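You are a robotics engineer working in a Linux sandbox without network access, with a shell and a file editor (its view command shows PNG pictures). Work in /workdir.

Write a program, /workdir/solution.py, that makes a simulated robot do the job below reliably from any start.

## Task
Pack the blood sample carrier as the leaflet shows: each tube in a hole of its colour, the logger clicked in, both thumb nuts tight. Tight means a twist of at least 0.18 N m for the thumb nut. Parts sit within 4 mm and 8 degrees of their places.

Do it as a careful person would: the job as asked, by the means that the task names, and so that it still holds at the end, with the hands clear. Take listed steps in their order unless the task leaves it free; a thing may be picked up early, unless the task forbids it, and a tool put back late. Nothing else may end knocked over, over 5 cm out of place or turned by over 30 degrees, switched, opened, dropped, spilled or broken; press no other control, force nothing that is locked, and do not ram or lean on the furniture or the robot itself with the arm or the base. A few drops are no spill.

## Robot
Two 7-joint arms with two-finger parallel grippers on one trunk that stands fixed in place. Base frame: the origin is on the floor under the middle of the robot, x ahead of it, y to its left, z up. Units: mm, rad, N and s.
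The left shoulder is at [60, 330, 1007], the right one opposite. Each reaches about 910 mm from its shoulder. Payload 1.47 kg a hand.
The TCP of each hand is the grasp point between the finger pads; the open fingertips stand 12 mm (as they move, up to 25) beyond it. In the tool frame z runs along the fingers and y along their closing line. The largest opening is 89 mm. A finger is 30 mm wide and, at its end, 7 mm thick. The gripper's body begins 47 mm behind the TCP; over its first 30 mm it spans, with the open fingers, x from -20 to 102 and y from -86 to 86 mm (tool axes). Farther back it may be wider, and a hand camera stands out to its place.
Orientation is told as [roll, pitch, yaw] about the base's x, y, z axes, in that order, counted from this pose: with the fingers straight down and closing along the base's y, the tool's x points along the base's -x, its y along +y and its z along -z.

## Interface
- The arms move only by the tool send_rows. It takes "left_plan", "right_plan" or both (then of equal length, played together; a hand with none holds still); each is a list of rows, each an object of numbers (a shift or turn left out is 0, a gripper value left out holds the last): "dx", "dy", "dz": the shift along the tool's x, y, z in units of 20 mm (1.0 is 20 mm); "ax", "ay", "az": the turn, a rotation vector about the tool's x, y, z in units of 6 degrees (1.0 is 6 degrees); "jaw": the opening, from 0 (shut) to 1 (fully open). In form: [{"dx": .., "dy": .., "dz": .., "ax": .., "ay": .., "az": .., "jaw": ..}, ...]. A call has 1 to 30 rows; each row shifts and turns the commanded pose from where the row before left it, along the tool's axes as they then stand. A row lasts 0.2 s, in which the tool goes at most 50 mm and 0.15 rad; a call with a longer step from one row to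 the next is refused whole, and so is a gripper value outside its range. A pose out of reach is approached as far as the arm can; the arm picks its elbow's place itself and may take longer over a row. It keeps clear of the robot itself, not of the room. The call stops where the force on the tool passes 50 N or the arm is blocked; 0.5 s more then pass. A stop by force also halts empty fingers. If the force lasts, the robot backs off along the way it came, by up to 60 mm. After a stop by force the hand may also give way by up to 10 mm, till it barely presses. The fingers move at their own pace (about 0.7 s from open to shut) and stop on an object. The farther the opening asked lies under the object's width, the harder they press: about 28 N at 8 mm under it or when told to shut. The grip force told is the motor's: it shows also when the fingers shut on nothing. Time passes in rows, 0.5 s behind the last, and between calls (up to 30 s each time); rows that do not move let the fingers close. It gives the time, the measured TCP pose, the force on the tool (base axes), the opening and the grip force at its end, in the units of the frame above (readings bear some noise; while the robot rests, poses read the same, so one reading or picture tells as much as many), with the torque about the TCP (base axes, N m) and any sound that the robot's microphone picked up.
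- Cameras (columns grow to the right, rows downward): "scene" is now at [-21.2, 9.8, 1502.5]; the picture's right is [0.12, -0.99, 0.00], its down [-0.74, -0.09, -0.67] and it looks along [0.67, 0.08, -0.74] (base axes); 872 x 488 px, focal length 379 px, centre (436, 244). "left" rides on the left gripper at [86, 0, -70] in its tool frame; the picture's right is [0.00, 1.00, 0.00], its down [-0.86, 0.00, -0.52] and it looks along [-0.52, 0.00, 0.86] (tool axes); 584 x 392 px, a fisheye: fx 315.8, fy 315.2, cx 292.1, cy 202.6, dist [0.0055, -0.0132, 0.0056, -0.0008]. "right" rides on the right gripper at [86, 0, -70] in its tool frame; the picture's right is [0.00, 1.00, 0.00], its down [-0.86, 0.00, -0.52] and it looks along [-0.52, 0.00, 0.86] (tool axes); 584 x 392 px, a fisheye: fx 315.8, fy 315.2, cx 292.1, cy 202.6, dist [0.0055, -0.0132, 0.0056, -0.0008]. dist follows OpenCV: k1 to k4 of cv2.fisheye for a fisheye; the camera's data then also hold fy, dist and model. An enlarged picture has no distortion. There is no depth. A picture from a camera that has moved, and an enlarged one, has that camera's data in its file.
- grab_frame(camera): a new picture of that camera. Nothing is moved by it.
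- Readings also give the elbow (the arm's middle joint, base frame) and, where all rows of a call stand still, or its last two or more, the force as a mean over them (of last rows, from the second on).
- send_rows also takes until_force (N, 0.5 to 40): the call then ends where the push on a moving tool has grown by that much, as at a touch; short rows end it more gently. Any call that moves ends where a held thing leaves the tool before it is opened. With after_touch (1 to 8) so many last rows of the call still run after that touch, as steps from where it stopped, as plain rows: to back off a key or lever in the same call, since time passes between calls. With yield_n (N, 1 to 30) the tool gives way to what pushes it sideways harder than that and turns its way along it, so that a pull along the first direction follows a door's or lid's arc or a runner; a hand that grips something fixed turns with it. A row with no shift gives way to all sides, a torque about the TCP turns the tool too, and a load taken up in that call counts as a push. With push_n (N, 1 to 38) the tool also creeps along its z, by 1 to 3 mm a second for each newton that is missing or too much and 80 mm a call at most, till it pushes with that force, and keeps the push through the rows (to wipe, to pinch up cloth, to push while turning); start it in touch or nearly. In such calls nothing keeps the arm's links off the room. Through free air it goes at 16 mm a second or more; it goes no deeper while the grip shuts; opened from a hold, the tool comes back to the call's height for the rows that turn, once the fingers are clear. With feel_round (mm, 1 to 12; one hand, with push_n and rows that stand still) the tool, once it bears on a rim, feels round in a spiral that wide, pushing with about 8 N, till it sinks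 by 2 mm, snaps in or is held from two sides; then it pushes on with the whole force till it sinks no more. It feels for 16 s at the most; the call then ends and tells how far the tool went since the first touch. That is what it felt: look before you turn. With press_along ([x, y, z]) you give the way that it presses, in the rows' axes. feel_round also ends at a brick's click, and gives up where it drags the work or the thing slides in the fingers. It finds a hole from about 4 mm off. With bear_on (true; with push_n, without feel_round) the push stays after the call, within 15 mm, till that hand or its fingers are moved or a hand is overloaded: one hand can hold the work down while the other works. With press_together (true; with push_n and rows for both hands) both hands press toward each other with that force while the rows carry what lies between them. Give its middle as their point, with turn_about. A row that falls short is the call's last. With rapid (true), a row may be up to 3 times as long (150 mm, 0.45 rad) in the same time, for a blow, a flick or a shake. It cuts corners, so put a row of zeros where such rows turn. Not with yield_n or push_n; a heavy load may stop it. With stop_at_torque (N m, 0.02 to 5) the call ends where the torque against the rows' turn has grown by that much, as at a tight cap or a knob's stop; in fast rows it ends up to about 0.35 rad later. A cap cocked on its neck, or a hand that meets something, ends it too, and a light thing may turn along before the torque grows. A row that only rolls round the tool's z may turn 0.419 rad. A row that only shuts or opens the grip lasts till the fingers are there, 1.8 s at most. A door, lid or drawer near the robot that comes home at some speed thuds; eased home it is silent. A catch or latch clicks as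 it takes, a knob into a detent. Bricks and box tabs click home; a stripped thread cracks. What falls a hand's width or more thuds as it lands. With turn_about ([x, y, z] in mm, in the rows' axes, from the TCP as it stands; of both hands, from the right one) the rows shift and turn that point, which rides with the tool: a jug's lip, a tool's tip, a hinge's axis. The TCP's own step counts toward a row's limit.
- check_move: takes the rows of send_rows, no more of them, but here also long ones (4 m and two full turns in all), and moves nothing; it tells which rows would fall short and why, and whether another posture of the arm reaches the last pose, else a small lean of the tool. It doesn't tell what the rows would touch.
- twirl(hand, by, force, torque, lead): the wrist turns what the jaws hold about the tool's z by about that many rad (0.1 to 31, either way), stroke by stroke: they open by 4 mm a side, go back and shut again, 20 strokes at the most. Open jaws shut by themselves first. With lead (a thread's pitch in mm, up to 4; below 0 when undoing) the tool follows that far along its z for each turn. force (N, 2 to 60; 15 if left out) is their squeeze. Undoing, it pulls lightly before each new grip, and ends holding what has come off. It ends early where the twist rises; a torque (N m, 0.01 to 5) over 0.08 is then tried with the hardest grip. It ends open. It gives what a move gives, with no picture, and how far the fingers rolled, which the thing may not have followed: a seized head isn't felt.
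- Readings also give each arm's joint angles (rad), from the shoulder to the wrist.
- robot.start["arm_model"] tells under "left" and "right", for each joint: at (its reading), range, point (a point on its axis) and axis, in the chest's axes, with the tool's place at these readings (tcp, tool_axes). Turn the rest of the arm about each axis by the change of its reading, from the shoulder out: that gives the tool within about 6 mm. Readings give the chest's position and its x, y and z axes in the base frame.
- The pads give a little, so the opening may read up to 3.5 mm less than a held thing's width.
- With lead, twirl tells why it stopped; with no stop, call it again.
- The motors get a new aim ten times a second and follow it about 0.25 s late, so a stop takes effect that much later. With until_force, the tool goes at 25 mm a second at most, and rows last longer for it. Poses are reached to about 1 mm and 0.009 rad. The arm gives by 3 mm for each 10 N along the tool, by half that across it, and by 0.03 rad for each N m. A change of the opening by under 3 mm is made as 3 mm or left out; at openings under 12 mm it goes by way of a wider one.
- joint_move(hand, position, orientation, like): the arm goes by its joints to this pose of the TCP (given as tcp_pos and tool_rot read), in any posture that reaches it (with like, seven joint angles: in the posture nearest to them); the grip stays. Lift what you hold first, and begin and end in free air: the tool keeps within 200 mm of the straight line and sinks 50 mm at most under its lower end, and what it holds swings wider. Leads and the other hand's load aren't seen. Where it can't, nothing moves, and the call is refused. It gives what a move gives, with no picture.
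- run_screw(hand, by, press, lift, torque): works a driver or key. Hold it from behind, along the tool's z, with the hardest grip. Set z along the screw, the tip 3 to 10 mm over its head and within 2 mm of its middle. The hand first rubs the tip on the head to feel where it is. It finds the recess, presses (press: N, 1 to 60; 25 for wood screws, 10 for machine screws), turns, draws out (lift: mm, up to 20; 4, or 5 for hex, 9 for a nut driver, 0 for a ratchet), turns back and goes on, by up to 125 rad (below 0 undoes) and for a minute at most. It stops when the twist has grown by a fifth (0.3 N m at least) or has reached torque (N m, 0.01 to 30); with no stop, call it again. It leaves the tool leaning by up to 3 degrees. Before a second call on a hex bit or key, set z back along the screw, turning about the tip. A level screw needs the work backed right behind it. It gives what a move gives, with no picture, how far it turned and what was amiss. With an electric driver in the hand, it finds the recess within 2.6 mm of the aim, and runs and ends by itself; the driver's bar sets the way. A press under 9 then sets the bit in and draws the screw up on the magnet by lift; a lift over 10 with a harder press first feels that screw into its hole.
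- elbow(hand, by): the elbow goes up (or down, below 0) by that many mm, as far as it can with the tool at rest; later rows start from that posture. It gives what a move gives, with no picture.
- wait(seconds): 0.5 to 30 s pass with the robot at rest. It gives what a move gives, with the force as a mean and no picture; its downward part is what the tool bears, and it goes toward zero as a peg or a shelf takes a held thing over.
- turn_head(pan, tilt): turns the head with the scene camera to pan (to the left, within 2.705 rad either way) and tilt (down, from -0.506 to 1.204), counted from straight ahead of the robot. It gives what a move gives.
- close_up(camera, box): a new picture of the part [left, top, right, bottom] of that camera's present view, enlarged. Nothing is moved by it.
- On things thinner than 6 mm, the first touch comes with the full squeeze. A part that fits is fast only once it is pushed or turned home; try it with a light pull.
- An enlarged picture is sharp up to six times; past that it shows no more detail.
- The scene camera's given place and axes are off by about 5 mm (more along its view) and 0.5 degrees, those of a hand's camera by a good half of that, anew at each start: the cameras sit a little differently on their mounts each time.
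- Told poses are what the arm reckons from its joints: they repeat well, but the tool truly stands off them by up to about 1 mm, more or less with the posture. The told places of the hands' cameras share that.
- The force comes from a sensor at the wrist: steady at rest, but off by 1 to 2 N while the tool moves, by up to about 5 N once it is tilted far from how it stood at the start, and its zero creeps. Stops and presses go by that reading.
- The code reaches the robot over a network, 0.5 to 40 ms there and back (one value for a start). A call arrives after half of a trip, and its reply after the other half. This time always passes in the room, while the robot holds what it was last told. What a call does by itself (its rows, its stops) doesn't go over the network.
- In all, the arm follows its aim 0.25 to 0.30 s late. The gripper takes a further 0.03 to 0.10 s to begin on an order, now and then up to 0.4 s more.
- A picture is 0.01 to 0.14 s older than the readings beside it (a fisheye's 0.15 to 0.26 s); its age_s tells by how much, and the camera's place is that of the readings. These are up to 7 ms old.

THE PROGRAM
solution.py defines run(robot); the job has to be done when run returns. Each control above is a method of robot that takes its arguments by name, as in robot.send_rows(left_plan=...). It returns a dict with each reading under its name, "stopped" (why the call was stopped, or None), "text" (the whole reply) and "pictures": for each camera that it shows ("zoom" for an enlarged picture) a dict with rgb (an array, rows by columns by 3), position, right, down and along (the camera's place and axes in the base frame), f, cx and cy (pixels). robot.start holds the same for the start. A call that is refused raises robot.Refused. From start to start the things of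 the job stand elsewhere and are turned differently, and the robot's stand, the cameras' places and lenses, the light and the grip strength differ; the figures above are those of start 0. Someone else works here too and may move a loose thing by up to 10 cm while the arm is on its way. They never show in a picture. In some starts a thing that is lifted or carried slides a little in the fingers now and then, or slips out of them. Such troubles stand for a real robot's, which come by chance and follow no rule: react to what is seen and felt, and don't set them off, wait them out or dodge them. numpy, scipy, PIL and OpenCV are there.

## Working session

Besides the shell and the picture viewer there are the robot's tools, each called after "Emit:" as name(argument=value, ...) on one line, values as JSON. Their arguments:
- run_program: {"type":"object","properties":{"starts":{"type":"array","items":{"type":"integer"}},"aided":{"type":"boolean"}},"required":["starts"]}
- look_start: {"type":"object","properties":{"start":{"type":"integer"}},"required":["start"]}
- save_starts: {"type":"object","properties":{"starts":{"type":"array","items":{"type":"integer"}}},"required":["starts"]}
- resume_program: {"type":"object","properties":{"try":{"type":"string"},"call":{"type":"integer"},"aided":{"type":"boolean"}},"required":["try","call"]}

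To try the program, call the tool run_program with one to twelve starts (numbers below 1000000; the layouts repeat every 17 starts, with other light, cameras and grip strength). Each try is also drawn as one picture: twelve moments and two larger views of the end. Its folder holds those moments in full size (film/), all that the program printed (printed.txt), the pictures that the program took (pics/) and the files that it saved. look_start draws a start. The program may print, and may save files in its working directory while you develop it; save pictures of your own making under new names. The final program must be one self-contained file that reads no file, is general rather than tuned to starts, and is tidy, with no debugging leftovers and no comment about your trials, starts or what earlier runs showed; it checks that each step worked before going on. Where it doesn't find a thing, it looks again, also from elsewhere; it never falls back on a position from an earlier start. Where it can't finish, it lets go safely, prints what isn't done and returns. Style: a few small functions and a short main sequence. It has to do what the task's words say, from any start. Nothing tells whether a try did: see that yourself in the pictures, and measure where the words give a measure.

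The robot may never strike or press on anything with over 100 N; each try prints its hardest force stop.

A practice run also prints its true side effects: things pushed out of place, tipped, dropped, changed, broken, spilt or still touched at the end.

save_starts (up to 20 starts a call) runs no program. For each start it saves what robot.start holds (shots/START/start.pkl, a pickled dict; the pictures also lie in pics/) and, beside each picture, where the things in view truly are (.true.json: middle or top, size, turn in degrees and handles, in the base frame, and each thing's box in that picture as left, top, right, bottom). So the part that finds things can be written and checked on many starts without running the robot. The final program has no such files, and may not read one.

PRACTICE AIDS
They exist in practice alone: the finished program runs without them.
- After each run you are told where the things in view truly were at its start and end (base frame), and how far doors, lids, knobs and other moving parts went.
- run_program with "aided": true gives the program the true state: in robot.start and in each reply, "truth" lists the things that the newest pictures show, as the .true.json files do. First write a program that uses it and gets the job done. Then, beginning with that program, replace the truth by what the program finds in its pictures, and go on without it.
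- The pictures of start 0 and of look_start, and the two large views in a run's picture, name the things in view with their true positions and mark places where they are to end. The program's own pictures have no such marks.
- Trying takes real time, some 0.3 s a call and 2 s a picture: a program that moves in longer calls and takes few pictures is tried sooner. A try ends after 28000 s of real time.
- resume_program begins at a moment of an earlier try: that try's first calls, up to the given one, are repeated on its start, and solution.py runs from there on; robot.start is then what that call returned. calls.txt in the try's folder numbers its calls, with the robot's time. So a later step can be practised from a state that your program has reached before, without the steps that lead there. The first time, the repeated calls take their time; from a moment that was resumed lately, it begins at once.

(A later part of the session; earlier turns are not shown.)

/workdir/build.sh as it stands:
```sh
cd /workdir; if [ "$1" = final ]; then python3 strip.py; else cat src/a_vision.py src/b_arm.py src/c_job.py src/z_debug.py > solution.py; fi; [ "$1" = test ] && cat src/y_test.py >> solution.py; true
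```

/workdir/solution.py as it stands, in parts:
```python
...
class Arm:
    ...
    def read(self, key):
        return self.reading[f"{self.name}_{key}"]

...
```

Emit:
resume_program(try="075_start222", call=353)

```text
start 222: the program ran to its end; ended at 774 s after 254 calls; force stops 0; side effects: none; picture: runs/079_start222/film.png
truly, at the start (base frame, mm): sample carrier middle [702.0, -89.0, 803.0], turned -95.0 degrees; white tube rack middle [598.0, 179.0, 761.0], turned -78.0 degrees; carrier lid middle [691.0, -401.0, 796.0], turned 109.0 degrees; purple sample tube middle [685.0, 120.0, 788.0], turned -90.0 degrees; purple sample tube middle [723.0, 80.0, 788.0], turned -90.0 degrees; red sample tube middle [685.0, 200.0, 788.0], turned -40.0 degrees; red sample tube middle [723.0, 160.0, 788.0], turned -40.0 degrees; yellow sample tube middle [685.0, 80.0, 788.0], turned -115.0 degrees; yellow sample tube middle [723.0, 200.0, 788.0], turned -115.0 degrees; green sample tube middle [685.0, 160.0, 788.0], turned -65.0 degrees; green sample tube middle [723.0, 120.0, 788.0], turned -65.0 degrees; cool pack middle [562.0, -198.0, 784.0], turned -48.0 degrees; cool pack middle [555.0, -361.0, 784.0], turned 107.0 degrees; temperature logger middle [618.0, 59.0, 782.0], turned -79.0 degrees; thumb nut middle [797.0, 109.0, 749.0], turned 133.0 degrees; thumb nut middle [585.0, 2.0, 749.0], turned -46.0 degrees
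truly, at the end (base frame, mm): sample carrier middle [702.0, -89.0, 803.0], turned -95.0 degrees; white tube rack middle [681.0, -87.0, 773.0], turned -95.0 degrees; carrier lid middle [691.0, -401.0, 796.0], turned 109.0 degrees; purple sample tube middle [671.0, -38.0, 802.0], turned -97.0 degrees; purple sample tube middle [699.0, -41.0, 802.0], turned -95.0 degrees; red sample tube middle [697.0, -73.0, 802.0], turned -6.0 degrees; red sample tube middle [669.0, -70.0, 802.0], turned -52.0 degrees; yellow sample tube middle [694.0, -105.0, 802.0], turned -59.0 degrees; yellow sample tube middle [666.0, -102.0, 802.0], turned -115.0 degrees; green sample tube middle [692.0, -137.0, 802.0], turned -11.0 degrees; green sample tube middle [663.0, -134.0, 802.0], turned -64.0 degrees; cool pack middle [733.0, -145.0, 796.0], turned 85.0 degrees; cool pack middle [741.0, -39.0, 796.0], turned 85.0 degrees; temperature logger middle [737.0, -92.0, 795.0], turned -95.0 degrees; thumb nut middle [797.0, 109.0, 749.0], turned 133.0 degrees; thumb nut middle [585.0, 2.0, 749.0], turned -46.0 degrees
```

```bash
cd /workdir && grep -v "survey\|gap\|  at \|held\|review" runs/079_start222/log.txt | cut -c1-170; cat runs/079_start222/printed.txt
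```

```text
== cool pack right 0.93 width 64 lean 0.00 drop 0 [-0.1 0.3 0.4 2.1 -0.2 0.1 -0.0] 
  gripped 64.00 25.70 <0.3 -0.3 -0.3|0.1 -0.0 0.1> 
== logger right 1.03 width 26 lean 10.00 drop 0 [-0.6 -0.0 0.6 2.4 0.5 0.5 -1.1] 
  gripped 25.90 24.40 <0.9 0.0 -0.4|0.0 0.1 -0.2> 
---- fumbled 
found logger 1.57 0.83 <568.4 85.3 740.0|0.0 0.0 102.0> 
found cool pack 1.57 0.87 <592.2 -240.1 740.0|0.0 -0.0 -142.2> 
##### put in a cool pack 421 
== cool pack right 2.88 width 64 lean 15.00 drop 0 [-0.1 0.1 0.6 1.5 -0.2 1.2 0.5] 
  gripped 64.00 27.20 <0.1 0.2 0.1|0.0 -0.2 -0.1> 
  placed 1.00 <-0.4 0.7 0.5|0.1 -0.1 -0.0> rival 1.00 <-0.4 0.9 0.5|0.3 -0.1 -0.0> 1.00 #14
##### put in a cool pack 451 
recover <540.0 -160.0 740.0|-35.2 -84.9 -35.2> <540.0 -160.0 740.0|-35.2 -84.9 -35.2> 
== cool pack right 9.15 width 64 lean 30.00 drop 0 [0.3 0.9 0.2 1.0 -0.4 1.0 0.7] 
  gripped 64.00 25.40 <-0.0 -0.7 -0.1|0.2 -0.1 0.0> 
found cool pack 0 0.95 <538.0 -156.8 740.0|0.0 0.0 44.6> 
== cool pack right 1.86 width 64 lean 10.00 drop 0 [0.6 0.0 -0.2 1.6 -0.1 1.2 0.4] 
  gripped 64.00 26.30 <-0.4 -0.3 -0.1|-0.2 -0.1 0.3> 
  placed 0.99 <-0.4 0.7 0.4|0.0 -0.1 0.1> rival 0.31 <-1.2 1.8 10.6|4.8 2.4 1.1> 1.00 #24
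##### put in the logger 524 
recover <560.0 160.0 740.0|35.2 -84.9 35.2> <560.0 160.0 740.0|35.2 -84.9 35.2> 
== logger left 6.65 width 16 lean 55.00 drop 0 [-0.2 0.1 -0.2 1.7 0.1 1.3 -0.4] 
  gripped 16.00 24.70 <-0.5 -0.5 -0.2|0.1 -0.5 0.0> 
found logger 0 0.92 <549.6 148.8 740.0|0.0 0.0 46.5> 
face 0.93 1.00 1.00 #31
== logger right 4.18 width 16 lean 20.00 drop 0 [-0.0 0.1 -0.4 1.7 0.1 1.2 -0.4] 
  gripped 16.00 26.20 <0.0 -0.4 -0.2|0.1 -0.2 0.2> 
  placed 1.00 <-0.1 -0.1 1.1|-0.0 0.0 0.3> rival 1.00 <-1.5 0.2 2.7|0.2 0.7 0.2> 1.00 #35
```

```bash
cd /workdir && sh build.sh final && wc -l solution.py && awk 'length>120' solution.py | wc -l; grep -n "log(\|dump(\|pickle\|open(\|TRUTH\|truth\|import " solution.py; python3 -m pyflakes solution.py 2>&1 | head; grep -n "#" solution.py | grep -v "# -----" | cut -c1-150; python3 - <<'EOF'
import ast,re
src=open('/workdir/solution.py').read()
t=ast.parse(src)
names=[n.name for n in ast.walk(t) if isinstance(n,(ast.FunctionDef,ast.ClassDef))]
for n in t.body:
    if isinstance(n,ast.Assign):
        for x in ast.walk(n.targets[0]):
            if isinstance(x,ast.Name): names.append(x.id)
print([n for n in names if len(re.findall(r'\b'+n+r'\b',src))<2])
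EOF
cp solution.py final_080.py
```

```text
1264 solution.py
0
6:from contextlib import suppress
7:from dataclasses import dataclass, field
8:from itertools import product
10:import cv2
11:import numpy as np
12:from numpy.linalg import inv, norm
13:from scipy.ndimage import map_coordinates
14:from scipy.spatial import cKDTree
15:from scipy.spatial.transform import Rotation
python3.13: No module named pyflakes
91:BENCH = 740.0                       # heights are reckoned so that each hand finds the bench here
92:BENCH_COLOUR = (150, 135, 112)      # pictures are white-balanced to this
93:COLOURS = {  # hue, half its range, saturation, brightness; RGB weights that make the colour stand out
112:LAID = motion([0, 0, 6.5, 0, 1.55, 0])      # a tube's own frame in that of a lying tube
119:    colour: str                 # the colour it is found by
120:    blob: np.ndarray            # the part of it that has this colour
121:    solids: list                # prisms that make it up
122:    outlines: list              # (points, colour inside) of the edges to fit
123:    turns: int = 1              # in how many turns about its axis it looks alike
124:    holds: list = field(default_factory=list)   # ways to grip it: heading, width, depth, shifts, play
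125:    drops: tuple = (0,)         # from how high it may slide into its seat
126:    base: float = 0             # its height over the bench where it is stored
127:    tip: float = 0              # for a kind that lies: by how much it must be tipped to stand again
160:    ends = (18 * (angle < 1), 18 * (angle < 2))     # the bore's mouths that may show; a single one counts twice
210:    seat: np.ndarray = None     # its pose on the carrier, once it is packed
211:    faced: bool = False         # whether it is known which way round it is
299:# How far a fit may shift a thing along its three axes and turn it about them.
400:        [-15, 15, inner, inner + 7, tip - 40, tip],                         # pad
401:        [-9, 9, inner, inner + 13.5, tip - 45, tip - 8],                    # back of the finger
402:        *([-x, x, inner, y, -80, z] for x, y, z in zip((14, 12, 7), ys[1:], zs)),   # slanting links
403:        [-22, 28, 0, 52, -80, -47], [-38, 38, 0, 52, -160, -80],            # body
404:        [-55, 0, 0, 16, -117, -79],                                         # box on its back
405:        [0, 108, 0, 20, -110, -60], [-55, 55, 0, 55, -310, -160]])          # camera, wrist
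433:        self.mount, self.offset, self.balance = np.eye(4), np.zeros(3), None    # calibration
434:        self.aim = self.pose()                  # the pose last commanded
435:        self.load = np.zeros((0, 3))            # points of the held thing, in the tool's frame
436:        self.keep_off = np.zeros((0, 3))        # points at the back that no path may come near
511:            shift, turn = step[:3, 3].round(1), np.degrees(turn_of(step)).round(2)     # the rows' resolution
580:    pose: np.ndarray            # the hand's pose on the thing
582:    opening: float              # before gripping and after letting go
618:SURVEYS = [((400, 135), 590), ((520, 280, 20), 640), ((280, 0), 500)]   # each hand's lanes, and how far out it goes
655:        self.lost = {}          # by name, where the last thing that was lost from sight had stood
656:        self.view = None        # a picture of the carrier, taken since the present step met trouble
710:            if kind is PACK and thing.score > 0.85:     # seen clearly, its stopper tells its head
850:    start: np.ndarray           # the thing's poses, turned so that the grip fits them
853:    held: np.ndarray = None     # its pose in the hand
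958:    caught = gap() > entry - 2.5        # on the rim, a thing may tip in the fingers: then it must go all the way
1006:    level = home[2, 3] + (5 if kind is LOGGER or kind.base else 3)      # the logger stands proud till it is clicked
1010:    if kind.base:       # a tube's outline is lost against the ring of its colour, so it is told by its top alone
1041:        if kind is PACK and bench.loose(PACK):      # one that stands goes first, to make room round a fallen one
1058:        things = [thing for thing in things if apart(thing.pose, goal) < 20] or things      # one stuck on the rim first
1059:        if things[0].kind.tip:      # a lying tube is turned up on the way
1177:        last -= felt()      # the sensor's zero changes with the posture
['__post_init__']
```

Emit:
run_program(starts=[228,229,230,231,232,233,234,235,236,237,238,239])

```text
start 228: the program ran to its end; ended at 1181 s after 773 calls; force stops 0; side effects: none; picture: runs/080_start228/film.png
truly, at the start (base frame, mm): sample carrier middle [697.0, -26.0, 803.0], turned -109.0 degrees; white tube rack middle [579.0, 245.0, 761.0], turned 86.0 degrees; carrier lid middle [678.0, -330.0, 796.0], turned 85.0 degrees; purple sample tube middle [718.0, 212.0, 788.0], turned -83.0 degrees; purple sample tube middle [760.0, 177.0, 788.0], turned -83.0 degrees; red sample tube middle [708.0, 291.0, 788.0], turned -33.0 degrees; red sample tube middle [751.0, 256.0, 788.0], turned -33.0 degrees; yellow sample tube middle [722.0, 172.0, 788.0], turned -108.0 degrees; yellow sample tube middle [746.0, 296.0, 788.0], turned -108.0 degrees; green sample tube middle [713.0, 252.0, 788.0], turned -58.0 degrees; green sample tube middle [755.0, 216.0, 788.0], turned -58.0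 degrees; cool pack middle [545.0, -108.0, 784.0], turned -19.0 degrees; cool pack middle [567.0, -182.0, 784.0], turned -68.0 degrees; temperature logger middle [582.0, 130.0, 782.0], turned -65.0 degrees; thumb nut middle [565.0, 76.0, 749.0], turned -147.0 degrees; thumb nut middle [527.0, -296.0, 749.0], turned 95.0 degrees
truly, at the end (base frame, mm): sample carrier middle [695.0, -25.0, 803.0], turned -109.0 degrees; white tube rack middle [675.0, -18.0, 773.0], turned -109.0 degrees; carrier lid middle [696.0, -25.0, 822.0], turned 71.0 degrees; purple sample tube middle [678.0, 32.0, 802.0], turned -100.0 degrees; purple sample tube middle [705.0, 23.0, 802.0], turned -73.0 degrees; red sample tube middle [694.0, -8.0, 802.0], turned -14.0 degrees; red sample tube middle [668.0, 2.0, 802.0], turned -48.0 degrees; yellow sample tube middle [684.0, -37.0, 802.0], turned -67.0 degrees; yellow sample tube middle [657.0, -29.0, 802.0], turned -136.0 degrees; green sample tube middle [673.0, -68.0, 802.0], turned -82.0 degrees; green sample tube middle [646.0, -59.0, 802.0], turned -86.0 degrees; cool pack middle [746.0, 14.0, 796.0], turned 71.0 degrees; cool pack middle [711.0, -86.0, 796.0], turned -109.0 degrees; temperature logger middle [727.0, -36.0, 794.0], turned -109.0 degrees; thumb nut middle [726.0, 64.0, 860.0], turned -136.0 degrees; thumb nut middle [664.0, -114.0, 860.0], turned 77.0 degrees
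Trouble (put in a cool pack): stopped in row 5 (right hand): the held thing left the tool; the commanded pose is now the measured one
The carrier is packed.

start 229: the program ran to its end; ended at 1179 s after 748 calls; force stops 0; side effects: none; picture: runs/080_start229/film.png
truly, at the start (base frame, mm): sample carrier middle [612.0, -96.0, 803.0], turned -91.0 degrees; white tube rack middle [732.0, 84.0, 761.0], turned -174.0 degrees; carrier lid middle [775.0, -351.0, 796.0], turned 0.0 degrees; purple sample tube middle [649.0, 207.0, 788.0], turned -97.0 degrees; purple sample tube middle [682.0, 162.0, 788.0], turned -97.0 degrees; red sample tube middle [658.0, 286.0, 788.0], turned -47.0 degrees; red sample tube middle [691.0, 242.0, 788.0], turned -47.0 degrees; yellow sample tube middle [644.0, 167.0, 788.0], turned -122.0 degrees; yellow sample tube middle [696.0, 281.0, 788.0], turned -122.0 degrees; green sample tube middle [653.0, 246.0, 788.0], turned -72.0 degrees; green sample tube middle [686.0, 202.0, 788.0], turned -72.0 degrees; cool pack middle [516.0, -277.0, 784.0], turned -100.0 degrees; cool pack middle [581.0, -359.0, 784.0], turned 64.0 degrees; temperature logger middle [575.0, 131.0, 782.0], turned -81.0 degrees; thumb nut middle [713.0, -160.0, 749.0], turned 155.0 degrees; thumb nut middle [798.0, 233.0, 749.0], turned -90.0 degrees
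truly, at the end (base frame, mm): sample carrier middle [611.0, -96.0, 803.0], turned -91.0 degrees; white tube rack middle [588.0, -95.0, 773.0], turned -91.0 degrees; carrier lid middle [611.0, -95.0, 822.0], turned 89.0 degrees; purple sample tube middle [575.0, -47.0, 802.0], turned -96.0 degrees; purple sample tube middle [603.0, -48.0, 802.0], turned -159.0 degrees; red sample tube middle [603.0, -79.0, 802.0], turned -137.0 degrees; red sample tube middle [574.0, -79.0, 802.0], turned -47.0 degrees; yellow sample tube middle [574.0, -111.0, 802.0], turned -92.0 degrees; yellow sample tube middle [603.0, -112.0, 802.0], turned 161.0 degrees; green sample tube middle [602.0, -144.0, 802.0], turned -163.0 degrees; green sample tube middle [573.0, -143.0, 802.0], turned -67.0 degrees; cool pack middle [647.0, -44.0, 796.0], turned -91.0 degrees; cool pack middle [644.0, -149.0, 796.0], turned 89.0 degrees; temperature logger middle [645.0, -97.0, 794.0], turned -92.0 degrees; thumb nut middle [609.0, -190.0, 860.0], turned 152.0 degrees; thumb nut middle [613.0, -2.0, 860.0], turned -154.0 degrees
Trouble (put on the lid): the lid is not where it was
The carrier is packed.

start 230: the program ran to its end; ended at 1122 s after 727 calls; force stops 0; side effects: none; picture: runs/080_start230/film.png
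truly, at the start (base frame, mm): sample carrier middle [697.0, 102.0, 803.0], turned -69.0 degrees; white tube rack middle [565.0, 403.0, 761.0], turned -108.0 degrees; carrier lid middle [722.0, -181.0, 796.0], turned -78.0 degrees; purple sample tube middle [694.0, 321.0, 788.0], turned -64.0 degrees; purple sample tube middle [746.0, 302.0, 788.0], turned -64.0 degrees; red sample tube middle [660.0, 394.0, 788.0], turned -14.0 degrees; red sample tube middle [711.0, 374.0, 788.0], turned -14.0 degrees; yellow sample tube middle [712.0, 285.0, 788.0], turned -89.0 degrees; yellow sample tube middle [694.0, 410.0, 788.0], turned -89.0 degrees; green sample tube middle [677.0, 357.0, 788.0], turned -39.0 degrees; green sample tube middle [729.0, 338.0, 788.0], turned -39.0 degrees; cool pack middle [553.0, -89.0, 784.0], turned -10.0 degrees; cool pack middle [562.0, -184.0, 784.0], turned -147.0 degrees; temperature logger middle [562.0, 183.0, 782.0], turned -59.0 degrees; thumb nut middle [558.0, 124.0, 749.0], turned 156.0 degrees; thumb nut middle [574.0, -299.0, 749.0], turned 179.0 degrees
truly, at the end (base frame, mm): sample carrier middle [695.0, 101.0, 803.0], turned -69.0 degrees; white tube rack middle [675.0, 93.0, 773.0], turned -69.0 degrees; carrier lid middle [696.0, 101.0, 822.0], turned -69.0 degrees; purple sample tube middle [670.0, 143.0, 802.0], turned -111.0 degrees; purple sample tube middle [644.0, 132.0, 802.0], turned -73.0 degrees; red sample tube middle [682.0, 113.0, 802.0], turned -110.0 degrees; red sample tube middle [656.0, 103.0, 802.0], turned -24.0 degrees; yellow sample tube middle [694.0, 83.0, 802.0], turned -157.0 degrees; yellow sample tube middle [668.0, 73.0, 802.0], turned -69.0 degrees; green sample tube middle [679.0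, 43.0, 802.0], turned -28.0 degrees; green sample tube middle [705.0, 52.0, 802.0], turned -110.0 degrees; cool pack middle [709.0, 162.0, 796.0], turned 111.0 degrees; cool pack middle [747.0, 63.0, 796.0], turned -69.0 degrees; temperature logger middle [727.0, 113.0, 794.0], turned -69.0 degrees; thumb nut middle [662.0, 189.0, 860.0], turned 113.0 degrees; thumb nut middle [729.0, 13.0, 860.0], turned 140.0 degrees
The carrier is packed.

start 231: the program ran to its end; ended at 1237 s after 783 calls; force stops 0; side effects: none; picture: runs/080_start231/film.png
truly, at the start (base frame, mm): sample carrier middle [719.0, -93.0, 803.0], turned -102.0 degrees; white tube rack middle [603.0, 176.0, 761.0], turned 111.0 degrees; carrier lid middle [691.0, -330.0, 796.0], turned 23.0 degrees; purple sample tube middle [715.0, 143.0, 788.0], turned -100.0 degrees; purple sample tube middle [745.0, 97.0, 788.0], turned -100.0 degrees; red sample tube middle [729.0, 222.0, 788.0], turned -50.0 degrees; red sample tube middle [759.0, 175.0, 788.0], turned -50.0 degrees; yellow sample tube middle [707.0, 103.0, 788.0], turned -125.0 degrees; yellow sample tube middle [766.0, 215.0, 788.0], turned -125.0 degrees; green sample tube middle [722.0, 182.0, 788.0], turned -75.0 degrees; green sample tube middle [752.0, 136.0, 788.0], turned -75.0 degrees; cool pack middle [626.0, -497.0, 784.0], turned -174.0 degrees; cool pack middle [550.0, -161.0, 784.0], turned -17.0 degrees; temperature logger middle [597.0, 52.0, 782.0], turned -91.0 degrees; thumb nut middle [603.0, -71.0, 749.0], turned -164.0 degrees; thumb nut middle [540.0, 63.0, 749.0], turned -166.0 degrees
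truly, at the end (base frame, mm): sample carrier middle [718.0, -92.0, 803.0], turned -101.0 degrees; white tube rack middle [697.0, -88.0, 773.0], turned -101.0 degrees; carrier lid middle [719.0, -92.0, 822.0], turned 79.0 degrees; purple sample tube middle [693.0, -38.0, 802.0], turned -109.0 degrees; purple sample tube middle [721.0, -44.0, 802.0], turned -111.0 degrees; red sample tube middle [715.0, -75.0, 802.0], turned -34.0 degrees; red sample tube middle [686.0, -70.0, 802.0], turned -56.0 degrees; yellow sample tube middle [708.0, -106.0, 802.0], turned -80.0 degrees; yellow sample tube middle [681.0, -101.0, 802.0], turned -137.0 degrees; green sample tube middle [702.0, -139.0, 802.0], turned -80.0 degrees; green sample tube middle [675.0, -133.0, 802.0], turned -55.0 degrees; cool pack middle [742.0, -150.0, 796.0], turned -101.0 degrees; cool pack middle [762.0, -47.0, 796.0], turned -101.0 degrees; temperature logger middle [751.0, -99.0, 794.0], turned -101.0 degrees; thumb nut middle [700.0, -185.0, 860.0], turned 153.0 degrees; thumb nut middle [736.0, 0.0, 860.0], turned -180.0 degrees
The carrier is packed.

start 232: the program ran to its end; ended at 1062 s after 688 calls; force stops 0; side effects: none; picture: runs/080_start232/film.png
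truly, at the start (base frame, mm): sample carrier middle [675.0, -106.0, 803.0], turned -89.0 degrees; white tube rack middle [579.0, 150.0, 761.0], turned -92.0 degrees; carrier lid middle [650.0, -356.0, 796.0], turned 91.0 degrees; purple sample tube middle [667.0, 135.0, 788.0], turned -82.0 degrees; purple sample tube middle [710.0, 101.0, 788.0], turned -82.0 degrees; red sample tube middle [656.0, 214.0, 788.0], turned -32.0 degrees; red sample tube middle [700.0, 180.0, 788.0], turned -32.0 degrees; yellow sample tube middle [673.0, 95.0, 788.0], turned -107.0 degrees; yellow sample tube middle [694.0, 220.0, 788.0], turned -107.0 degrees; green sample tube middle [662.0, 175.0, 788.0], turned -57.0 degrees; green sample tube middle [705.0, 140.0, 788.0], turned -57.0 degrees; cool pack middle [544.0, -237.0, 784.0], turned 116.0 degrees; cool pack middle [545.0, -478.0, 784.0], turned -90.0 degrees; temperature logger middle [558.0, -3.0, 782.0], turned -91.0 degrees; thumb nut middle [566.0, -59.0, 749.0], turned 85.0 degrees; thumb nut middle [531.0, -324.0, 749.0], turned -67.0 degrees
truly, at the end (base frame, mm): sample carrier middle [675.0, -106.0, 803.0], turned -89.0 degrees; white tube rack middle [652.0, -106.0, 773.0], turned -90.0 degrees; carrier lid middle [675.0, -106.0, 822.0], turned 90.0 degrees; purple sample tube middle [638.0, -58.0, 802.0], turned -78.0 degrees; purple sample tube middle [666.0, -58.0, 802.0], turned -145.0 degrees; red sample tube middle [666.0, -90.0, 802.0], turned -121.0 degrees; red sample tube middle [638.0, -90.0, 802.0], turned -90.0 degrees; yellow sample tube middle [667.0, -122.0, 802.0], turned -48.0 degrees; yellow sample tube middle [638.0, -122.0, 802.0], turned -170.0 degrees; green sample tube middle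 [666.0, -154.0, 802.0], turned 3.0 degrees; green sample tube middle [639.0, -154.0, 802.0], turned -60.0 degrees; cool pack middle [709.0, -158.0, 796.0], turned 90.0 degrees; cool pack middle [708.0, -52.0, 796.0], turned -90.0 degrees; temperature logger middle [709.0, -106.0, 794.0], turned -90.0 degrees; thumb nut middle [676.0, -200.0, 860.0], turned 23.0 degrees; thumb nut middle [674.0, -12.0, 860.0], turned -76.0 degrees
The carrier is packed.

start 233: the program ran to its end; ended at 1120 s after 724 calls; force stops 0; side effects: none; picture: runs/080_start233/film.png
truly, at the start (base frame, mm): sample carrier middle [660.0, 27.0, 803.0], turned -91.0 degrees; white tube rack middle [549.0, 295.0, 761.0], turned -91.0 degrees; carrier lid middle [753.0, -288.0, 796.0], turned 148.0 degrees; purple sample tube middle [661.0, 255.0, 788.0], turned -79.0 degrees; purple sample tube middle [706.0, 222.0, 788.0], turned -79.0 degrees; red sample tube middle [646.0, 333.0, 788.0], turned -29.0 degrees; red sample tube middle [691.0, 301.0, 788.0], turned -29.0 degrees; yellow sample tube middle [669.0, 215.0, 788.0], turned -104.0 degrees; yellow sample tube middle [684.0, 340.0, 788.0], turned -104.0 degrees; green sample tube middle [654.0, 294.0, 788.0], turned -54.0 degrees; green sample tube middle [699.0, 262.0, 788.0], turned -54.0 degrees; cool pack middle [797.0, 126.0, 784.0], turned -96.0 degrees; cool pack middle [546.0, -140.0, 784.0], turned -140.0 degrees; temperature logger middle [563.0, 147.0, 782.0], turned -75.0 degrees; thumb nut middle [522.0, -245.0, 749.0], turned -57.0 degrees; thumb nut middle [550.0, 59.0, 749.0], turned -142.0 degrees
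truly, at the end (base frame, mm): sample carrier middle [658.0, 27.0, 803.0], turned -91.0 degrees; white tube rack middle [636.0, 27.0, 773.0], turned -91.0 degrees; carrier lid middle [658.0, 27.0, 822.0], turned 89.0 degrees; purple sample tube middle [622.0, 75.0, 802.0], turned -76.0 degrees; purple sample tube middle [651.0, 75.0, 802.0], turned -140.0 degrees; red sample tube middle [650.0, 43.0, 802.0], turned -91.0 degrees; red sample tube middle [622.0, 43.0, 802.0], turned -1.0 degrees; yellow sample tube middle [621.0, 11.0, 802.0], turned -105.0 degrees; yellow sample tube middle [650.0, 11.0, 802.0], turned 167.0 degrees; green sample tube middle [650.0, -21.0, 802.0], turned -144.0 degrees; green sample tube middle [621.0, -21.0, 802.0], turned -51.0 degrees; cool pack middle [692.0, -27.0, 796.0], turned -91.0 degrees; cool pack middle [693.0, 79.0, 796.0], turned -91.0 degrees; temperature logger middle [692.0, 26.0, 794.0], turned -90.0 degrees; thumb nut middle [659.0, 121.0, 860.0], turned -51.0 degrees; thumb nut middle [657.0, -67.0, 860.0], turned 131.0 degrees
Trouble (put in the rack): the rack is not where it was
The carrier is packed.

start 234: the program ran to its end; ended at 1246 s after 755 calls; force stops 0; side effects: none; picture: runs/080_start234/film.png
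truly, at the start (base frame, mm): sample carrier middle [697.0, -50.0, 803.0], turned 116.0 degrees; white tube rack middle [575.0, 196.0, 761.0], turned 107.0 degrees; carrier lid middle [747.0, -318.0, 796.0], turned -94.0 degrees; purple sample tube middle [690.0, 187.0, 788.0], turned -76.0 degrees; purple sample tube middle [737.0, 157.0, 788.0], turned -76.0 degrees; red sample tube middle [671.0, 264.0, 788.0], turned -26.0 degrees; red sample tube middle [717.0, 235.0, 788.0], turned -26.0 degrees; yellow sample tube middle [700.0, 148.0, 788.0], turned -101.0 degrees; yellow sample tube middle [707.0, 273.0, 788.0], turned -101.0 degrees; green sample tube middle [680.0, 225.0, 788.0], turned -51.0 degrees; green sample tube middle [727.0, 196.0, 788.0], turned -51.0 degrees; cool pack middle [540.0, -243.0, 784.0], turned 121.0 degrees; cool pack middle [626.0, -403.0, 784.0], turned 9.0 degrees; temperature logger middle [556.0, 7.0, 782.0], turned -113.0 degrees; thumb nut middle [530.0, 82.0, 749.0], turned 65.0 degrees; thumb nut middle [624.0, -222.0, 749.0], turned 103.0 degrees
truly, at the end (base frame, mm): sample carrier middle [695.0, -50.0, 803.0], turned 115.0 degrees; white tube rack middle [715.0, -40.0, 773.0], turned 115.0 degrees; carrier lid middle [696.0, -50.0, 822.0], turned -65.0 degrees; purple sample tube middle [748.0, -78.0, 802.0], turned -89.0 degrees; purple sample tube middle [722.0, -90.0, 802.0], turned -113.0 degrees; red sample tube middle [709.0, -61.0, 802.0], turned -91.0 degrees; red sample tube middle [734.0, -49.0, 802.0], turned -23.0 degrees; yellow sample tube middle [721.0, -20.0, 802.0], turned -110.0 degrees; yellow sample tube middle [695.0, -32.0, 802.0], turned -166.0 degrees; green sample tube middle [682.0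, -2.0, 802.0], turned -117.0 degrees; green sample tube middle [708.0, 9.0, 802.0], turned -26.0 degrees; cool pack middle [688.0, -112.0, 796.0], turned 115.0 degrees; cool pack middle [643.0, -16.0, 796.0], turned 115.0 degrees; temperature logger middle [664.0, -64.0, 794.0], turned 115.0 degrees; thumb nut middle [655.0, 35.0, 860.0], turned 1.0 degrees; thumb nut middle [735.0, -135.0, 860.0], turned 98.0 degrees
The carrier is packed.

start 235: the program ran to its end; ended at 1124 s after 716 calls; force stops 0; side effects: none; picture: runs/080_start235/film.png
truly, at the start (base frame, mm): sample carrier middle [675.0, 87.0, 803.0], turned -92.0 degrees; white tube rack middle [640.0, 327.0, 761.0], turned 63.0 degrees; carrier lid middle [663.0, -157.0, 796.0], turned -88.0 degrees; purple sample tube middle [741.0, 307.0, 788.0], turned -92.0 degrees; purple sample tube middle [777.0, 265.0, 788.0], turned -92.0 degrees; red sample tube middle [744.0, 387.0, 788.0], turned -42.0 degrees; red sample tube middle [780.0, 345.0, 788.0], turned -42.0 degrees; yellow sample tube middle [739.0, 267.0, 788.0], turned -117.0 degrees; yellow sample tube middle [782.0, 385.0, 788.0], turned -117.0 degrees; green sample tube middle [742.0, 347.0, 788.0], turned -67.0 degrees; green sample tube middle [779.0, 305.0, 788.0], turned -67.0 degrees; cool pack middle [549.0, -16.0, 784.0], turned -153.0 degrees; cool pack middle [547.0, -123.0, 784.0], turned 106.0 degrees; temperature logger middle [525.0, 61.0, 782.0], turned -111.0 degrees; thumb nut middle [781.0, 113.0, 749.0], turned -143.0 degrees; thumb nut middle [607.0, -311.0, 749.0], turned 23.0 degrees
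truly, at the end (base frame, mm): sample carrier middle [674.0, 88.0, 803.0], turned -92.0 degrees; white tube rack middle [652.0, 89.0, 773.0], turned -92.0 degrees; carrier lid middle [675.0, 88.0, 822.0], turned -91.0 degrees; purple sample tube middle [668.0, 136.0, 802.0], turned -63.0 degrees; purple sample tube middle [640.0, 137.0, 802.0], turned -96.0 degrees; red sample tube middle [667.0, 104.0, 802.0], turned -137.0 degrees; red sample tube middle [639.0, 105.0, 802.0], turned -50.0 degrees; yellow sample tube middle [665.0, 72.0, 802.0], turned 148.0 degrees; yellow sample tube middle [637.0, 73.0, 802.0], turned -111.0 degrees; green sample tube middle [664.0, 40.0, 802.0], turned -163.0 degrees; green sample tube middle [637.0, 41.0, 802.0], turned -68.0 degrees; cool pack middle [710.0, 139.0, 796.0], turned -92.0 degrees; cool pack middle [707.0, 34.0, 796.0], turned 88.0 degrees; temperature logger middle [708.0, 87.0, 794.0], turned -92.0 degrees; thumb nut middle [677.0, 182.0, 860.0], turned 126.0 degrees; thumb nut middle [671.0, -6.0, 860.0], turned 4.0 degrees
The carrier is packed.

start 236: the program ran to its end; ended at 1387 s after 894 calls; force stops 0; side effects: none; picture: runs/080_start236/film.png
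truly, at the start (base frame, mm): sample carrier middle [730.0, -60.0, 803.0], turned -107.0 degrees; white tube rack middle [609.0, 286.0, 761.0], turned 86.0 degrees; carrier lid middle [753.0, -349.0, 796.0], turned 170.0 degrees; purple sample tube middle [722.0, 214.0, 788.0], turned -69.0 degrees; purple sample tube middle [772.0, 190.0, 788.0], turned -69.0 degrees; red sample tube middle [693.0, 288.0, 788.0], turned -19.0 degrees; red sample tube middle [743.0, 265.0, 788.0], turned -19.0 degrees; yellow sample tube middle [736.0, 176.0, 788.0], turned -94.0 degrees; yellow sample tube middle [728.0, 302.0, 788.0], turned -94.0 degrees; green sample tube middle [707.0, 251.0, 788.0], turned -44.0 degrees; green sample tube middle [757.0, 227.0, 788.0], turned -44.0 degrees; cool pack middle [589.0, -105.0, 784.0], turned -29.0 degrees; cool pack middle [589.0, -229.0, 784.0], turned -106.0 degrees; temperature logger middle [530.0, 76.0, 782.0], turned -108.0 degrees; thumb nut middle [588.0, -341.0, 749.0], turned 1.0 degrees; thumb nut middle [550.0, -160.0, 749.0], turned -3.0 degrees
truly, at the end (base frame, mm): sample carrier middle [729.0, -55.0, 803.0], turned -108.0 degrees; white tube rack middle [709.0, -49.0, 773.0], turned -108.0 degrees; carrier lid middle [730.0, -56.0, 822.0], turned -108.0 degrees; purple sample tube middle [710.0, 1.0, 802.0], turned -57.0 degrees; purple sample tube middle [737.0, -8.0, 802.0], turned -117.0 degrees; red sample tube middle [728.0, -38.0, 802.0], turned -42.0 degrees; red sample tube middle [700.0, -29.0, 802.0], turned -59.0 degrees; yellow sample tube middle [717.0, -68.0, 802.0], turned -108.0 degrees; yellow sample tube middle [691.0, -60.0, 802.0], turned -108.0 degrees; green sample tube middle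 [707.0, -99.0, 802.0], turned -62.0 degrees; green sample tube middle [681.0, -90.0, 802.0], turned -65.0 degrees; cool pack middle [745.0, -115.0, 796.0], turned -109.0 degrees; cool pack middle [778.0, -15.0, 796.0], turned -108.0 degrees; temperature logger middle [762.0, -66.0, 794.0], turned -108.0 degrees; thumb nut middle [700.0, -144.0, 860.0], turned -17.0 degrees; thumb nut middle [759.0, 34.0, 860.0], turned 11.0 degrees
Trouble (put in a green tube): stopped in row 5 (left hand): the held thing left the tool; the commanded pose is now the measured one
Trouble (put in a cool pack): stopped in row 5 (left hand): the held thing left the tool; the commanded pose is now the measured one
The carrier is packed.

start 237: the program ran to its end; ended at 1258 s after 775 calls; force stops 0; side effects: none; picture: runs/080_start237/film.png
truly, at the start (base frame, mm): sample carrier middle [725.0, 94.0, 803.0], turned -99.0 degrees; white tube rack middle [564.0, 338.0, 761.0], turned 72.0 degrees; carrier lid middle [757.0, -190.0, 796.0], turned 89.0 degrees; purple sample tube middle [695.0, 313.0, 788.0], turned -97.0 degrees; purple sample tube middle [728.0, 268.0, 788.0], turned -97.0 degrees; red sample tube middle [704.0, 392.0, 788.0], turned -47.0 degrees; red sample tube middle [738.0, 348.0, 788.0], turned -47.0 degrees; yellow sample tube middle [691.0, 273.0, 788.0], turned -122.0 degrees; yellow sample tube middle [742.0, 388.0, 788.0], turned -122.0 degrees; green sample tube middle [700.0, 352.0, 788.0], turned -72.0 degrees; green sample tube middle [733.0, 308.0, 788.0], turned -72.0 degrees; cool pack middle [562.0, -13.0, 784.0], turned -15.0 degrees; cool pack middle [655.0, -85.0, 784.0], turned 119.0 degrees; temperature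 logger middle [579.0, 186.0, 782.0], turned -83.0 degrees; thumb nut middle [548.0, 113.0, 749.0], turned -22.0 degrees; thumb nut middle [570.0, -306.0, 749.0], turned 85.0 degrees
truly, at the end (base frame, mm): sample carrier middle [722.0, 94.0, 803.0], turned -100.0 degrees; white tube rack middle [700.0, 98.0, 773.0], turned -99.0 degrees; carrier lid middle [723.0, 94.0, 822.0], turned 80.0 degrees; purple sample tube middle [694.0, 147.0, 802.0], turned -137.0 degrees; purple sample tube middle [722.0, 143.0, 802.0], turned -77.0 degrees; red sample tube middle [716.0, 111.0, 802.0], turned -57.0 degrees; red sample tube middle [690.0, 116.0, 802.0], turned -52.0 degrees; yellow sample tube middle [684.0, 84.0, 802.0], turned -129.0 degrees; yellow sample tube middle [711.0, 79.0, 802.0], turned -130.0 degrees; green sample tube middle [706.0, 48.0, 802.0], turned -75.0 degrees; green sample tube middle [678.0, 53.0, 802.0], turned -73.0 degrees; cool pack middle [765.0, 140.0, 796.0], turned 80.0 degrees; cool pack middle [747.0, 36.0, 796.0], turned 81.0 degrees; temperature logger middle [756.0, 88.0, 794.0], turned -100.0 degrees; thumb nut middle [738.0, 187.0, 860.0], turned -36.0 degrees; thumb nut middle [707.0, 1.0, 860.0], turned 71.0 degrees
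The carrier is packed.

start 238: the program ran to its end; ended at 1183 s after 775 calls; force stops 0; side effects: none; picture: runs/080_start238/film.png
truly, at the start (base frame, mm): sample carrier middle [732.0, 102.0, 803.0], turned -106.0 degrees; white tube rack middle [687.0, 485.0, 761.0], turned 174.0 degrees; carrier lid middle [676.0, -179.0, 796.0], turned -95.0 degrees; purple sample tube middle [694.0, 307.0, 788.0], turned -89.0 degrees; purple sample tube middle [733.0, 268.0, 788.0], turned -89.0 degrees; red sample tube middle [692.0, 387.0, 788.0], turned -39.0 degrees; red sample tube middle [731.0, 348.0, 788.0], turned -39.0 degrees; yellow sample tube middle [695.0, 267.0, 788.0], turned -114.0 degrees; yellow sample tube middle [730.0, 388.0, 788.0], turned -114.0 degrees; green sample tube middle [693.0, 347.0, 788.0], turned -64.0 degrees; green sample tube middle [732.0, 308.0, 788.0], turned -64.0 degrees; cool pack middle [790.0, -83.0, 784.0], turned -69.0 degrees; cool pack middle [561.0, -113.0, 784.0], turned 114.0 degrees; temperature logger middle [578.0, 92.0, 782.0], turned -103.0 degrees; thumb nut middle [540.0, -240.0, 749.0], turned 73.0 degrees; thumb nut middle [526.0, 134.0, 749.0], turned -121.0 degrees
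truly, at the end (base frame, mm): sample carrier middle [730.0, 103.0, 803.0], turned -107.0 degrees; white tube rack middle [710.0, 109.0, 773.0], turned -107.0 degrees; carrier lid middle [730.0, 101.0, 822.0], turned -107.0 degrees; purple sample tube middle [711.0, 159.0, 802.0], turned -102.0 degrees; purple sample tube middle [738.0, 151.0, 802.0], turned -78.0 degrees; red sample tube middle [701.0, 129.0, 802.0], turned -63.0 degrees; red sample tube middle [728.0, 121.0, 802.0], turned -64.0 degrees; yellow sample tube middle [691.0, 98.0, 802.0], turned -127.0 degrees; yellow sample tube middle [718.0, 90.0, 802.0], turned -130.0 degrees; green sample tube middle [682.0, 67.0, 802.0], turned -82.0 degrees; green sample tube middle [709.0, 60.0, 802.0], turned -86.0 degrees; cool pack middle [747.0, 41.0, 796.0], turned -107.0 degrees; cool pack middle [779.0, 143.0, 796.0], turned 72.0 degrees; temperature logger middle [762.0, 93.0, 794.0], turned -107.0 degrees; thumb nut middle [702.0, 13.0, 860.0], turned 122.0 degrees; thumb nut middle [758.0, 192.0, 860.0], turned -142.0 degrees
The carrier is packed.

start 239: the program ran to its end; ended at 1373 s after 819 calls; force stops 0; side effects: none; picture: runs/080_start239/film.png
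truly, at the start (base frame, mm): sample carrier middle [702.0, -89.0, 803.0], turned -95.0 degrees; white tube rack middle [598.0, 179.0, 761.0], turned -78.0 degrees; carrier lid middle [691.0, -401.0, 796.0], turned 109.0 degrees; purple sample tube middle [685.0, 120.0, 788.0], turned -90.0 degrees; purple sample tube middle [723.0, 80.0, 788.0], turned -90.0 degrees; red sample tube middle [685.0, 200.0, 788.0], turned -40.0 degrees; red sample tube middle [723.0, 160.0, 788.0], turned -40.0 degrees; yellow sample tube middle [685.0, 80.0, 788.0], turned -115.0 degrees; yellow sample tube middle [723.0, 200.0, 788.0], turned -115.0 degrees; green sample tube middle [685.0, 160.0, 788.0], turned -65.0 degrees; green sample tube middle [723.0, 120.0, 788.0], turned -65.0 degrees; cool pack middle [562.0, -198.0, 784.0], turned -48.0 degrees; cool pack middle [555.0, -361.0, 784.0], turned 107.0 degrees; temperature logger middle [618.0, 59.0, 782.0], turned -79.0 degrees; thumb nut middle [797.0, 109.0, 749.0], turned 133.0 degrees; thumb nut middle [585.0, 2.0, 749.0], turned -46.0 degrees
truly, at the end (base frame, mm): sample carrier middle [701.0, -88.0, 803.0], turned -94.0 degrees; white tube rack middle [680.0, -87.0, 773.0], turned -94.0 degrees; carrier lid middle [702.0, -88.0, 822.0], turned 86.0 degrees; purple sample tube middle [670.0, -37.0, 802.0], turned -94.0 degrees; purple sample tube middle [698.0, -40.0, 802.0], turned -93.0 degrees; red sample tube middle [695.0, -72.0, 802.0], turned -16.0 degrees; red sample tube middle [667.0, -69.0, 802.0], turned -54.0 degrees; yellow sample tube middle [693.0, -103.0, 802.0], turned -57.0 degrees; yellow sample tube middle [664.0, -101.0, 802.0], turned -116.0 degrees; green sample tube middle [690.0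, -136.0, 802.0], turned -12.0 degrees; green sample tube middle [662.0, -133.0, 802.0], turned -75.0 degrees; cool pack middle [739.0, -38.0, 796.0], turned -95.0 degrees; cool pack middle [732.0, -144.0, 796.0], turned 86.0 degrees; temperature logger middle [735.0, -90.0, 794.0], turned -95.0 degrees; thumb nut middle [694.0, -182.0, 860.0], turned 64.0 degrees; thumb nut middle [708.0, 6.0, 860.0], turned -52.0 degrees
The carrier is packed.
```

View /workdir/runs/080_start236/film.png

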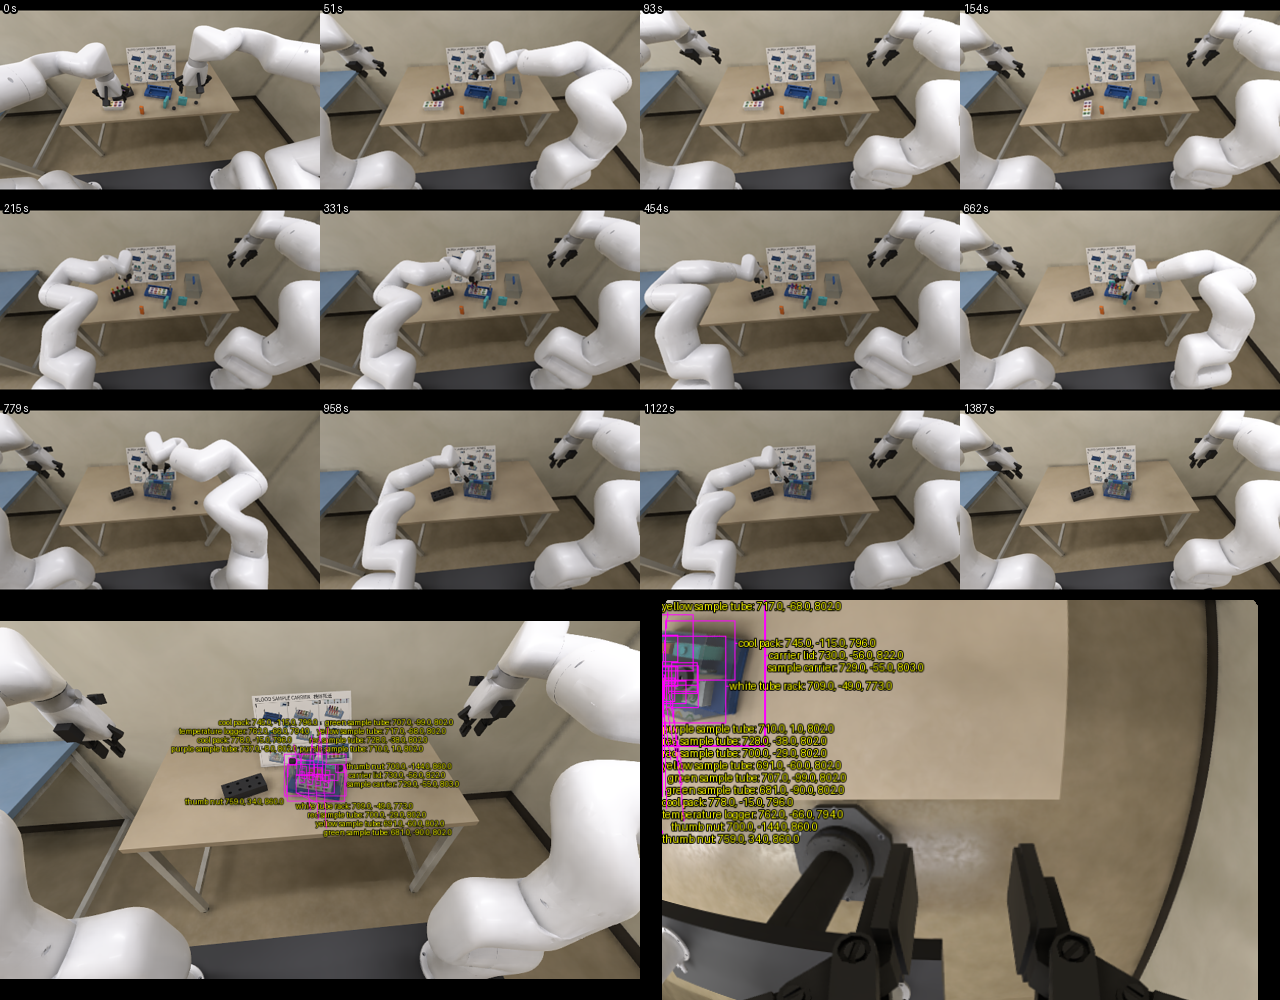

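```bash
cd /workdir && ls runs/080_start236 runs/080_start236/film; tail -5 runs/080_start236/calls.txt | cut -c1-300; cmp solution.py final_080.py && echo same
python3 - <<'EOF'
import numpy as np
# true end positions as told: carrier(x,y,turn); rack(x,y,turn); lid(x,y,turn); 8 tubes (P P R R Y Y G G); packs (x,y,turn)x2; logger (x,y,turn); nuts
R={
228:"695 -25 -109 675 -18 -109 696 -25 71 678 32 705 23 694 -8 668 2 684 -37 657 -29 673 -68 646 -59 746 14 71 711 -86 -109 727 -36 -109 726 64 664 -114",
229:"611 -96 -91 588 -95 -91 611 -95 89 575 -47 603 -48 603 -79 574 -79 574 -111 603 -112 602 -144 573 -143 647 -44 -91 644 -149 89 645 -97 -92 609 -190 613 -2",
230:"695 101 -69 675 93 -69 696 101 -69 670 143 644 132 682 113 656 103 694 83 668 73 679 43 705 52 709 162 111 747 63 -69 727 113 -69 662 189 729 13",
231:"718 -92 -101 697 -88 -101 719 -92 79 693 -38 721 -44 715 -75 686 -70 708 -106 681 -101 702 -139 675 -133 742 -150 -101 762 -47 -101 751 -99 -101 700 -185 736 0",
232:"675 -106 -89 652 -106 -90 675 -106 90 638 -58 666 -58 666 -90 638 -90 667 -122 638 -122 666 -154 639 -154 709 -158 90 708 -52 -90 709 -106 -90 676 -200 674 -12",
233:"658 27 -91 636 27 -91 658 27 89 622 75 651 75 650 43 622 43 621 11 650 11 650 -21 621 -21 692 -27 -91 693 79 -91 692 26 -90 659 121 657 -67",
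234:"695 -50 115 715 -40 115 696 -50 -65 748 -78 722 -90 709 -61 734 -49 721 -20 695 -32 682 -2 708 9 688 -112 115 643 -16 115 664 -64 115 655 35 735 -135",
235:"674 88 -92 652 89 -92 675 88 -91 668 136 640 137 667 104 639 105 665 72 637 73 664 40 637 41 710 139 -92 707 34 88 708 87 -92 677 182 671 -6",
236:"729 -55 -108 709 -49 -108 730 -56 -108 710 1 737 -8 728 -38 700 -29 717 -68 691 -60 707 -99 681 -90 745 -115 -109 778 -15 -108 762 -66 -108 700 -144 759 34",
237:"722 94 -100 700 98 -99 723 94 80 694 147 722 143 716 111 690 116 684 84 711 79 706 48 678 53 765 140 80 747 36 81 756 88 -100 738 187 707 1",
238:"730 103 -107 710 109 -107 730 101 -107 711 159 738 151 701 129 728 121 691 98 718 90 682 67 709 60 747 41 -107 779 143 72 762 93 -107 702 13 758 192",
239:"701 -88 -94 680 -87 -94 702 -88 86 670 -37 698 -40 695 -72 667 -69 693 -103 664 -101 690 -136 662 -133 739 -38 -95 732 -144 86 735 -90 -95 694 -182 708 6"}
for s,t in R.items():
    v=list(map(float,t.split())); c=np.array(v[:2]); a=np.radians(v[2]); M=np.array([[np.cos(a),np.sin(a)],[-np.sin(a),np.cos(a)]])
    d=lambda i,seats:min(np.linalg.norm(M@(np.array(v[i:i+2])-c)-q) for q in seats)
    ang=lambda i,m:abs((v[i]-v[2]+m/2)%m-m/2)
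    e=[d(3,[(0,-22)]),d(6,[(0,0)])]+[d(9+2*k,[(x,-8),(x,-36)]) for k,x in enumerate((-48,-48,-16,-16,16,16,48,48))]+[d(i,[(-53,34),(53,34)]) for i in (25,28)]+[d(31,[(0,34)])]+[d(i,[(-94,0),(94,0)]) for i in (34,36)]
    print(s,"max offset %.1f mm"%max(e),"max turn",max(ang(5,360),ang(8,180),ang(27,180),ang(30,180),ang(33,360)))
EOF
```

```text
runs/080_start236:
calls.txt
film
film.png
pics
printed.txt
solution.py

runs/080_start236/film:
00_0s.png
01_51s.png
02_93s.png
03_154s.png
04_215s.png
05_331s.png
06_454s.png
07_662s.png
08_779s.png
09_958s.png
10_1122s.png
11_1387s.png
890 1380.3 s send_rows
891 1382.2 s send_rows
892 1383.2 s send_rows
893 1383.9 s send_rows
894 1387.2 s send_rows
same
228 max offset 1.9 mm max turn 0.0
229 max offset 1.3 mm max turn 1.0
230 max offset 1.4 mm max turn 0.0
231 max offset 1.8 mm max turn 0.0
232 max offset 1.8 mm max turn 1.0
233 max offset 1.0 mm max turn 1.0
234 max offset 1.5 mm max turn 0.0
235 max offset 1.0 mm max turn 1.0
236 max offset 1.8 mm max turn 1.0
237 max offset 1.4 mm max turn 1.0
238 max offset 2.0 mm max turn 1.0
239 max offset 1.7 mm max turn 1.0
```

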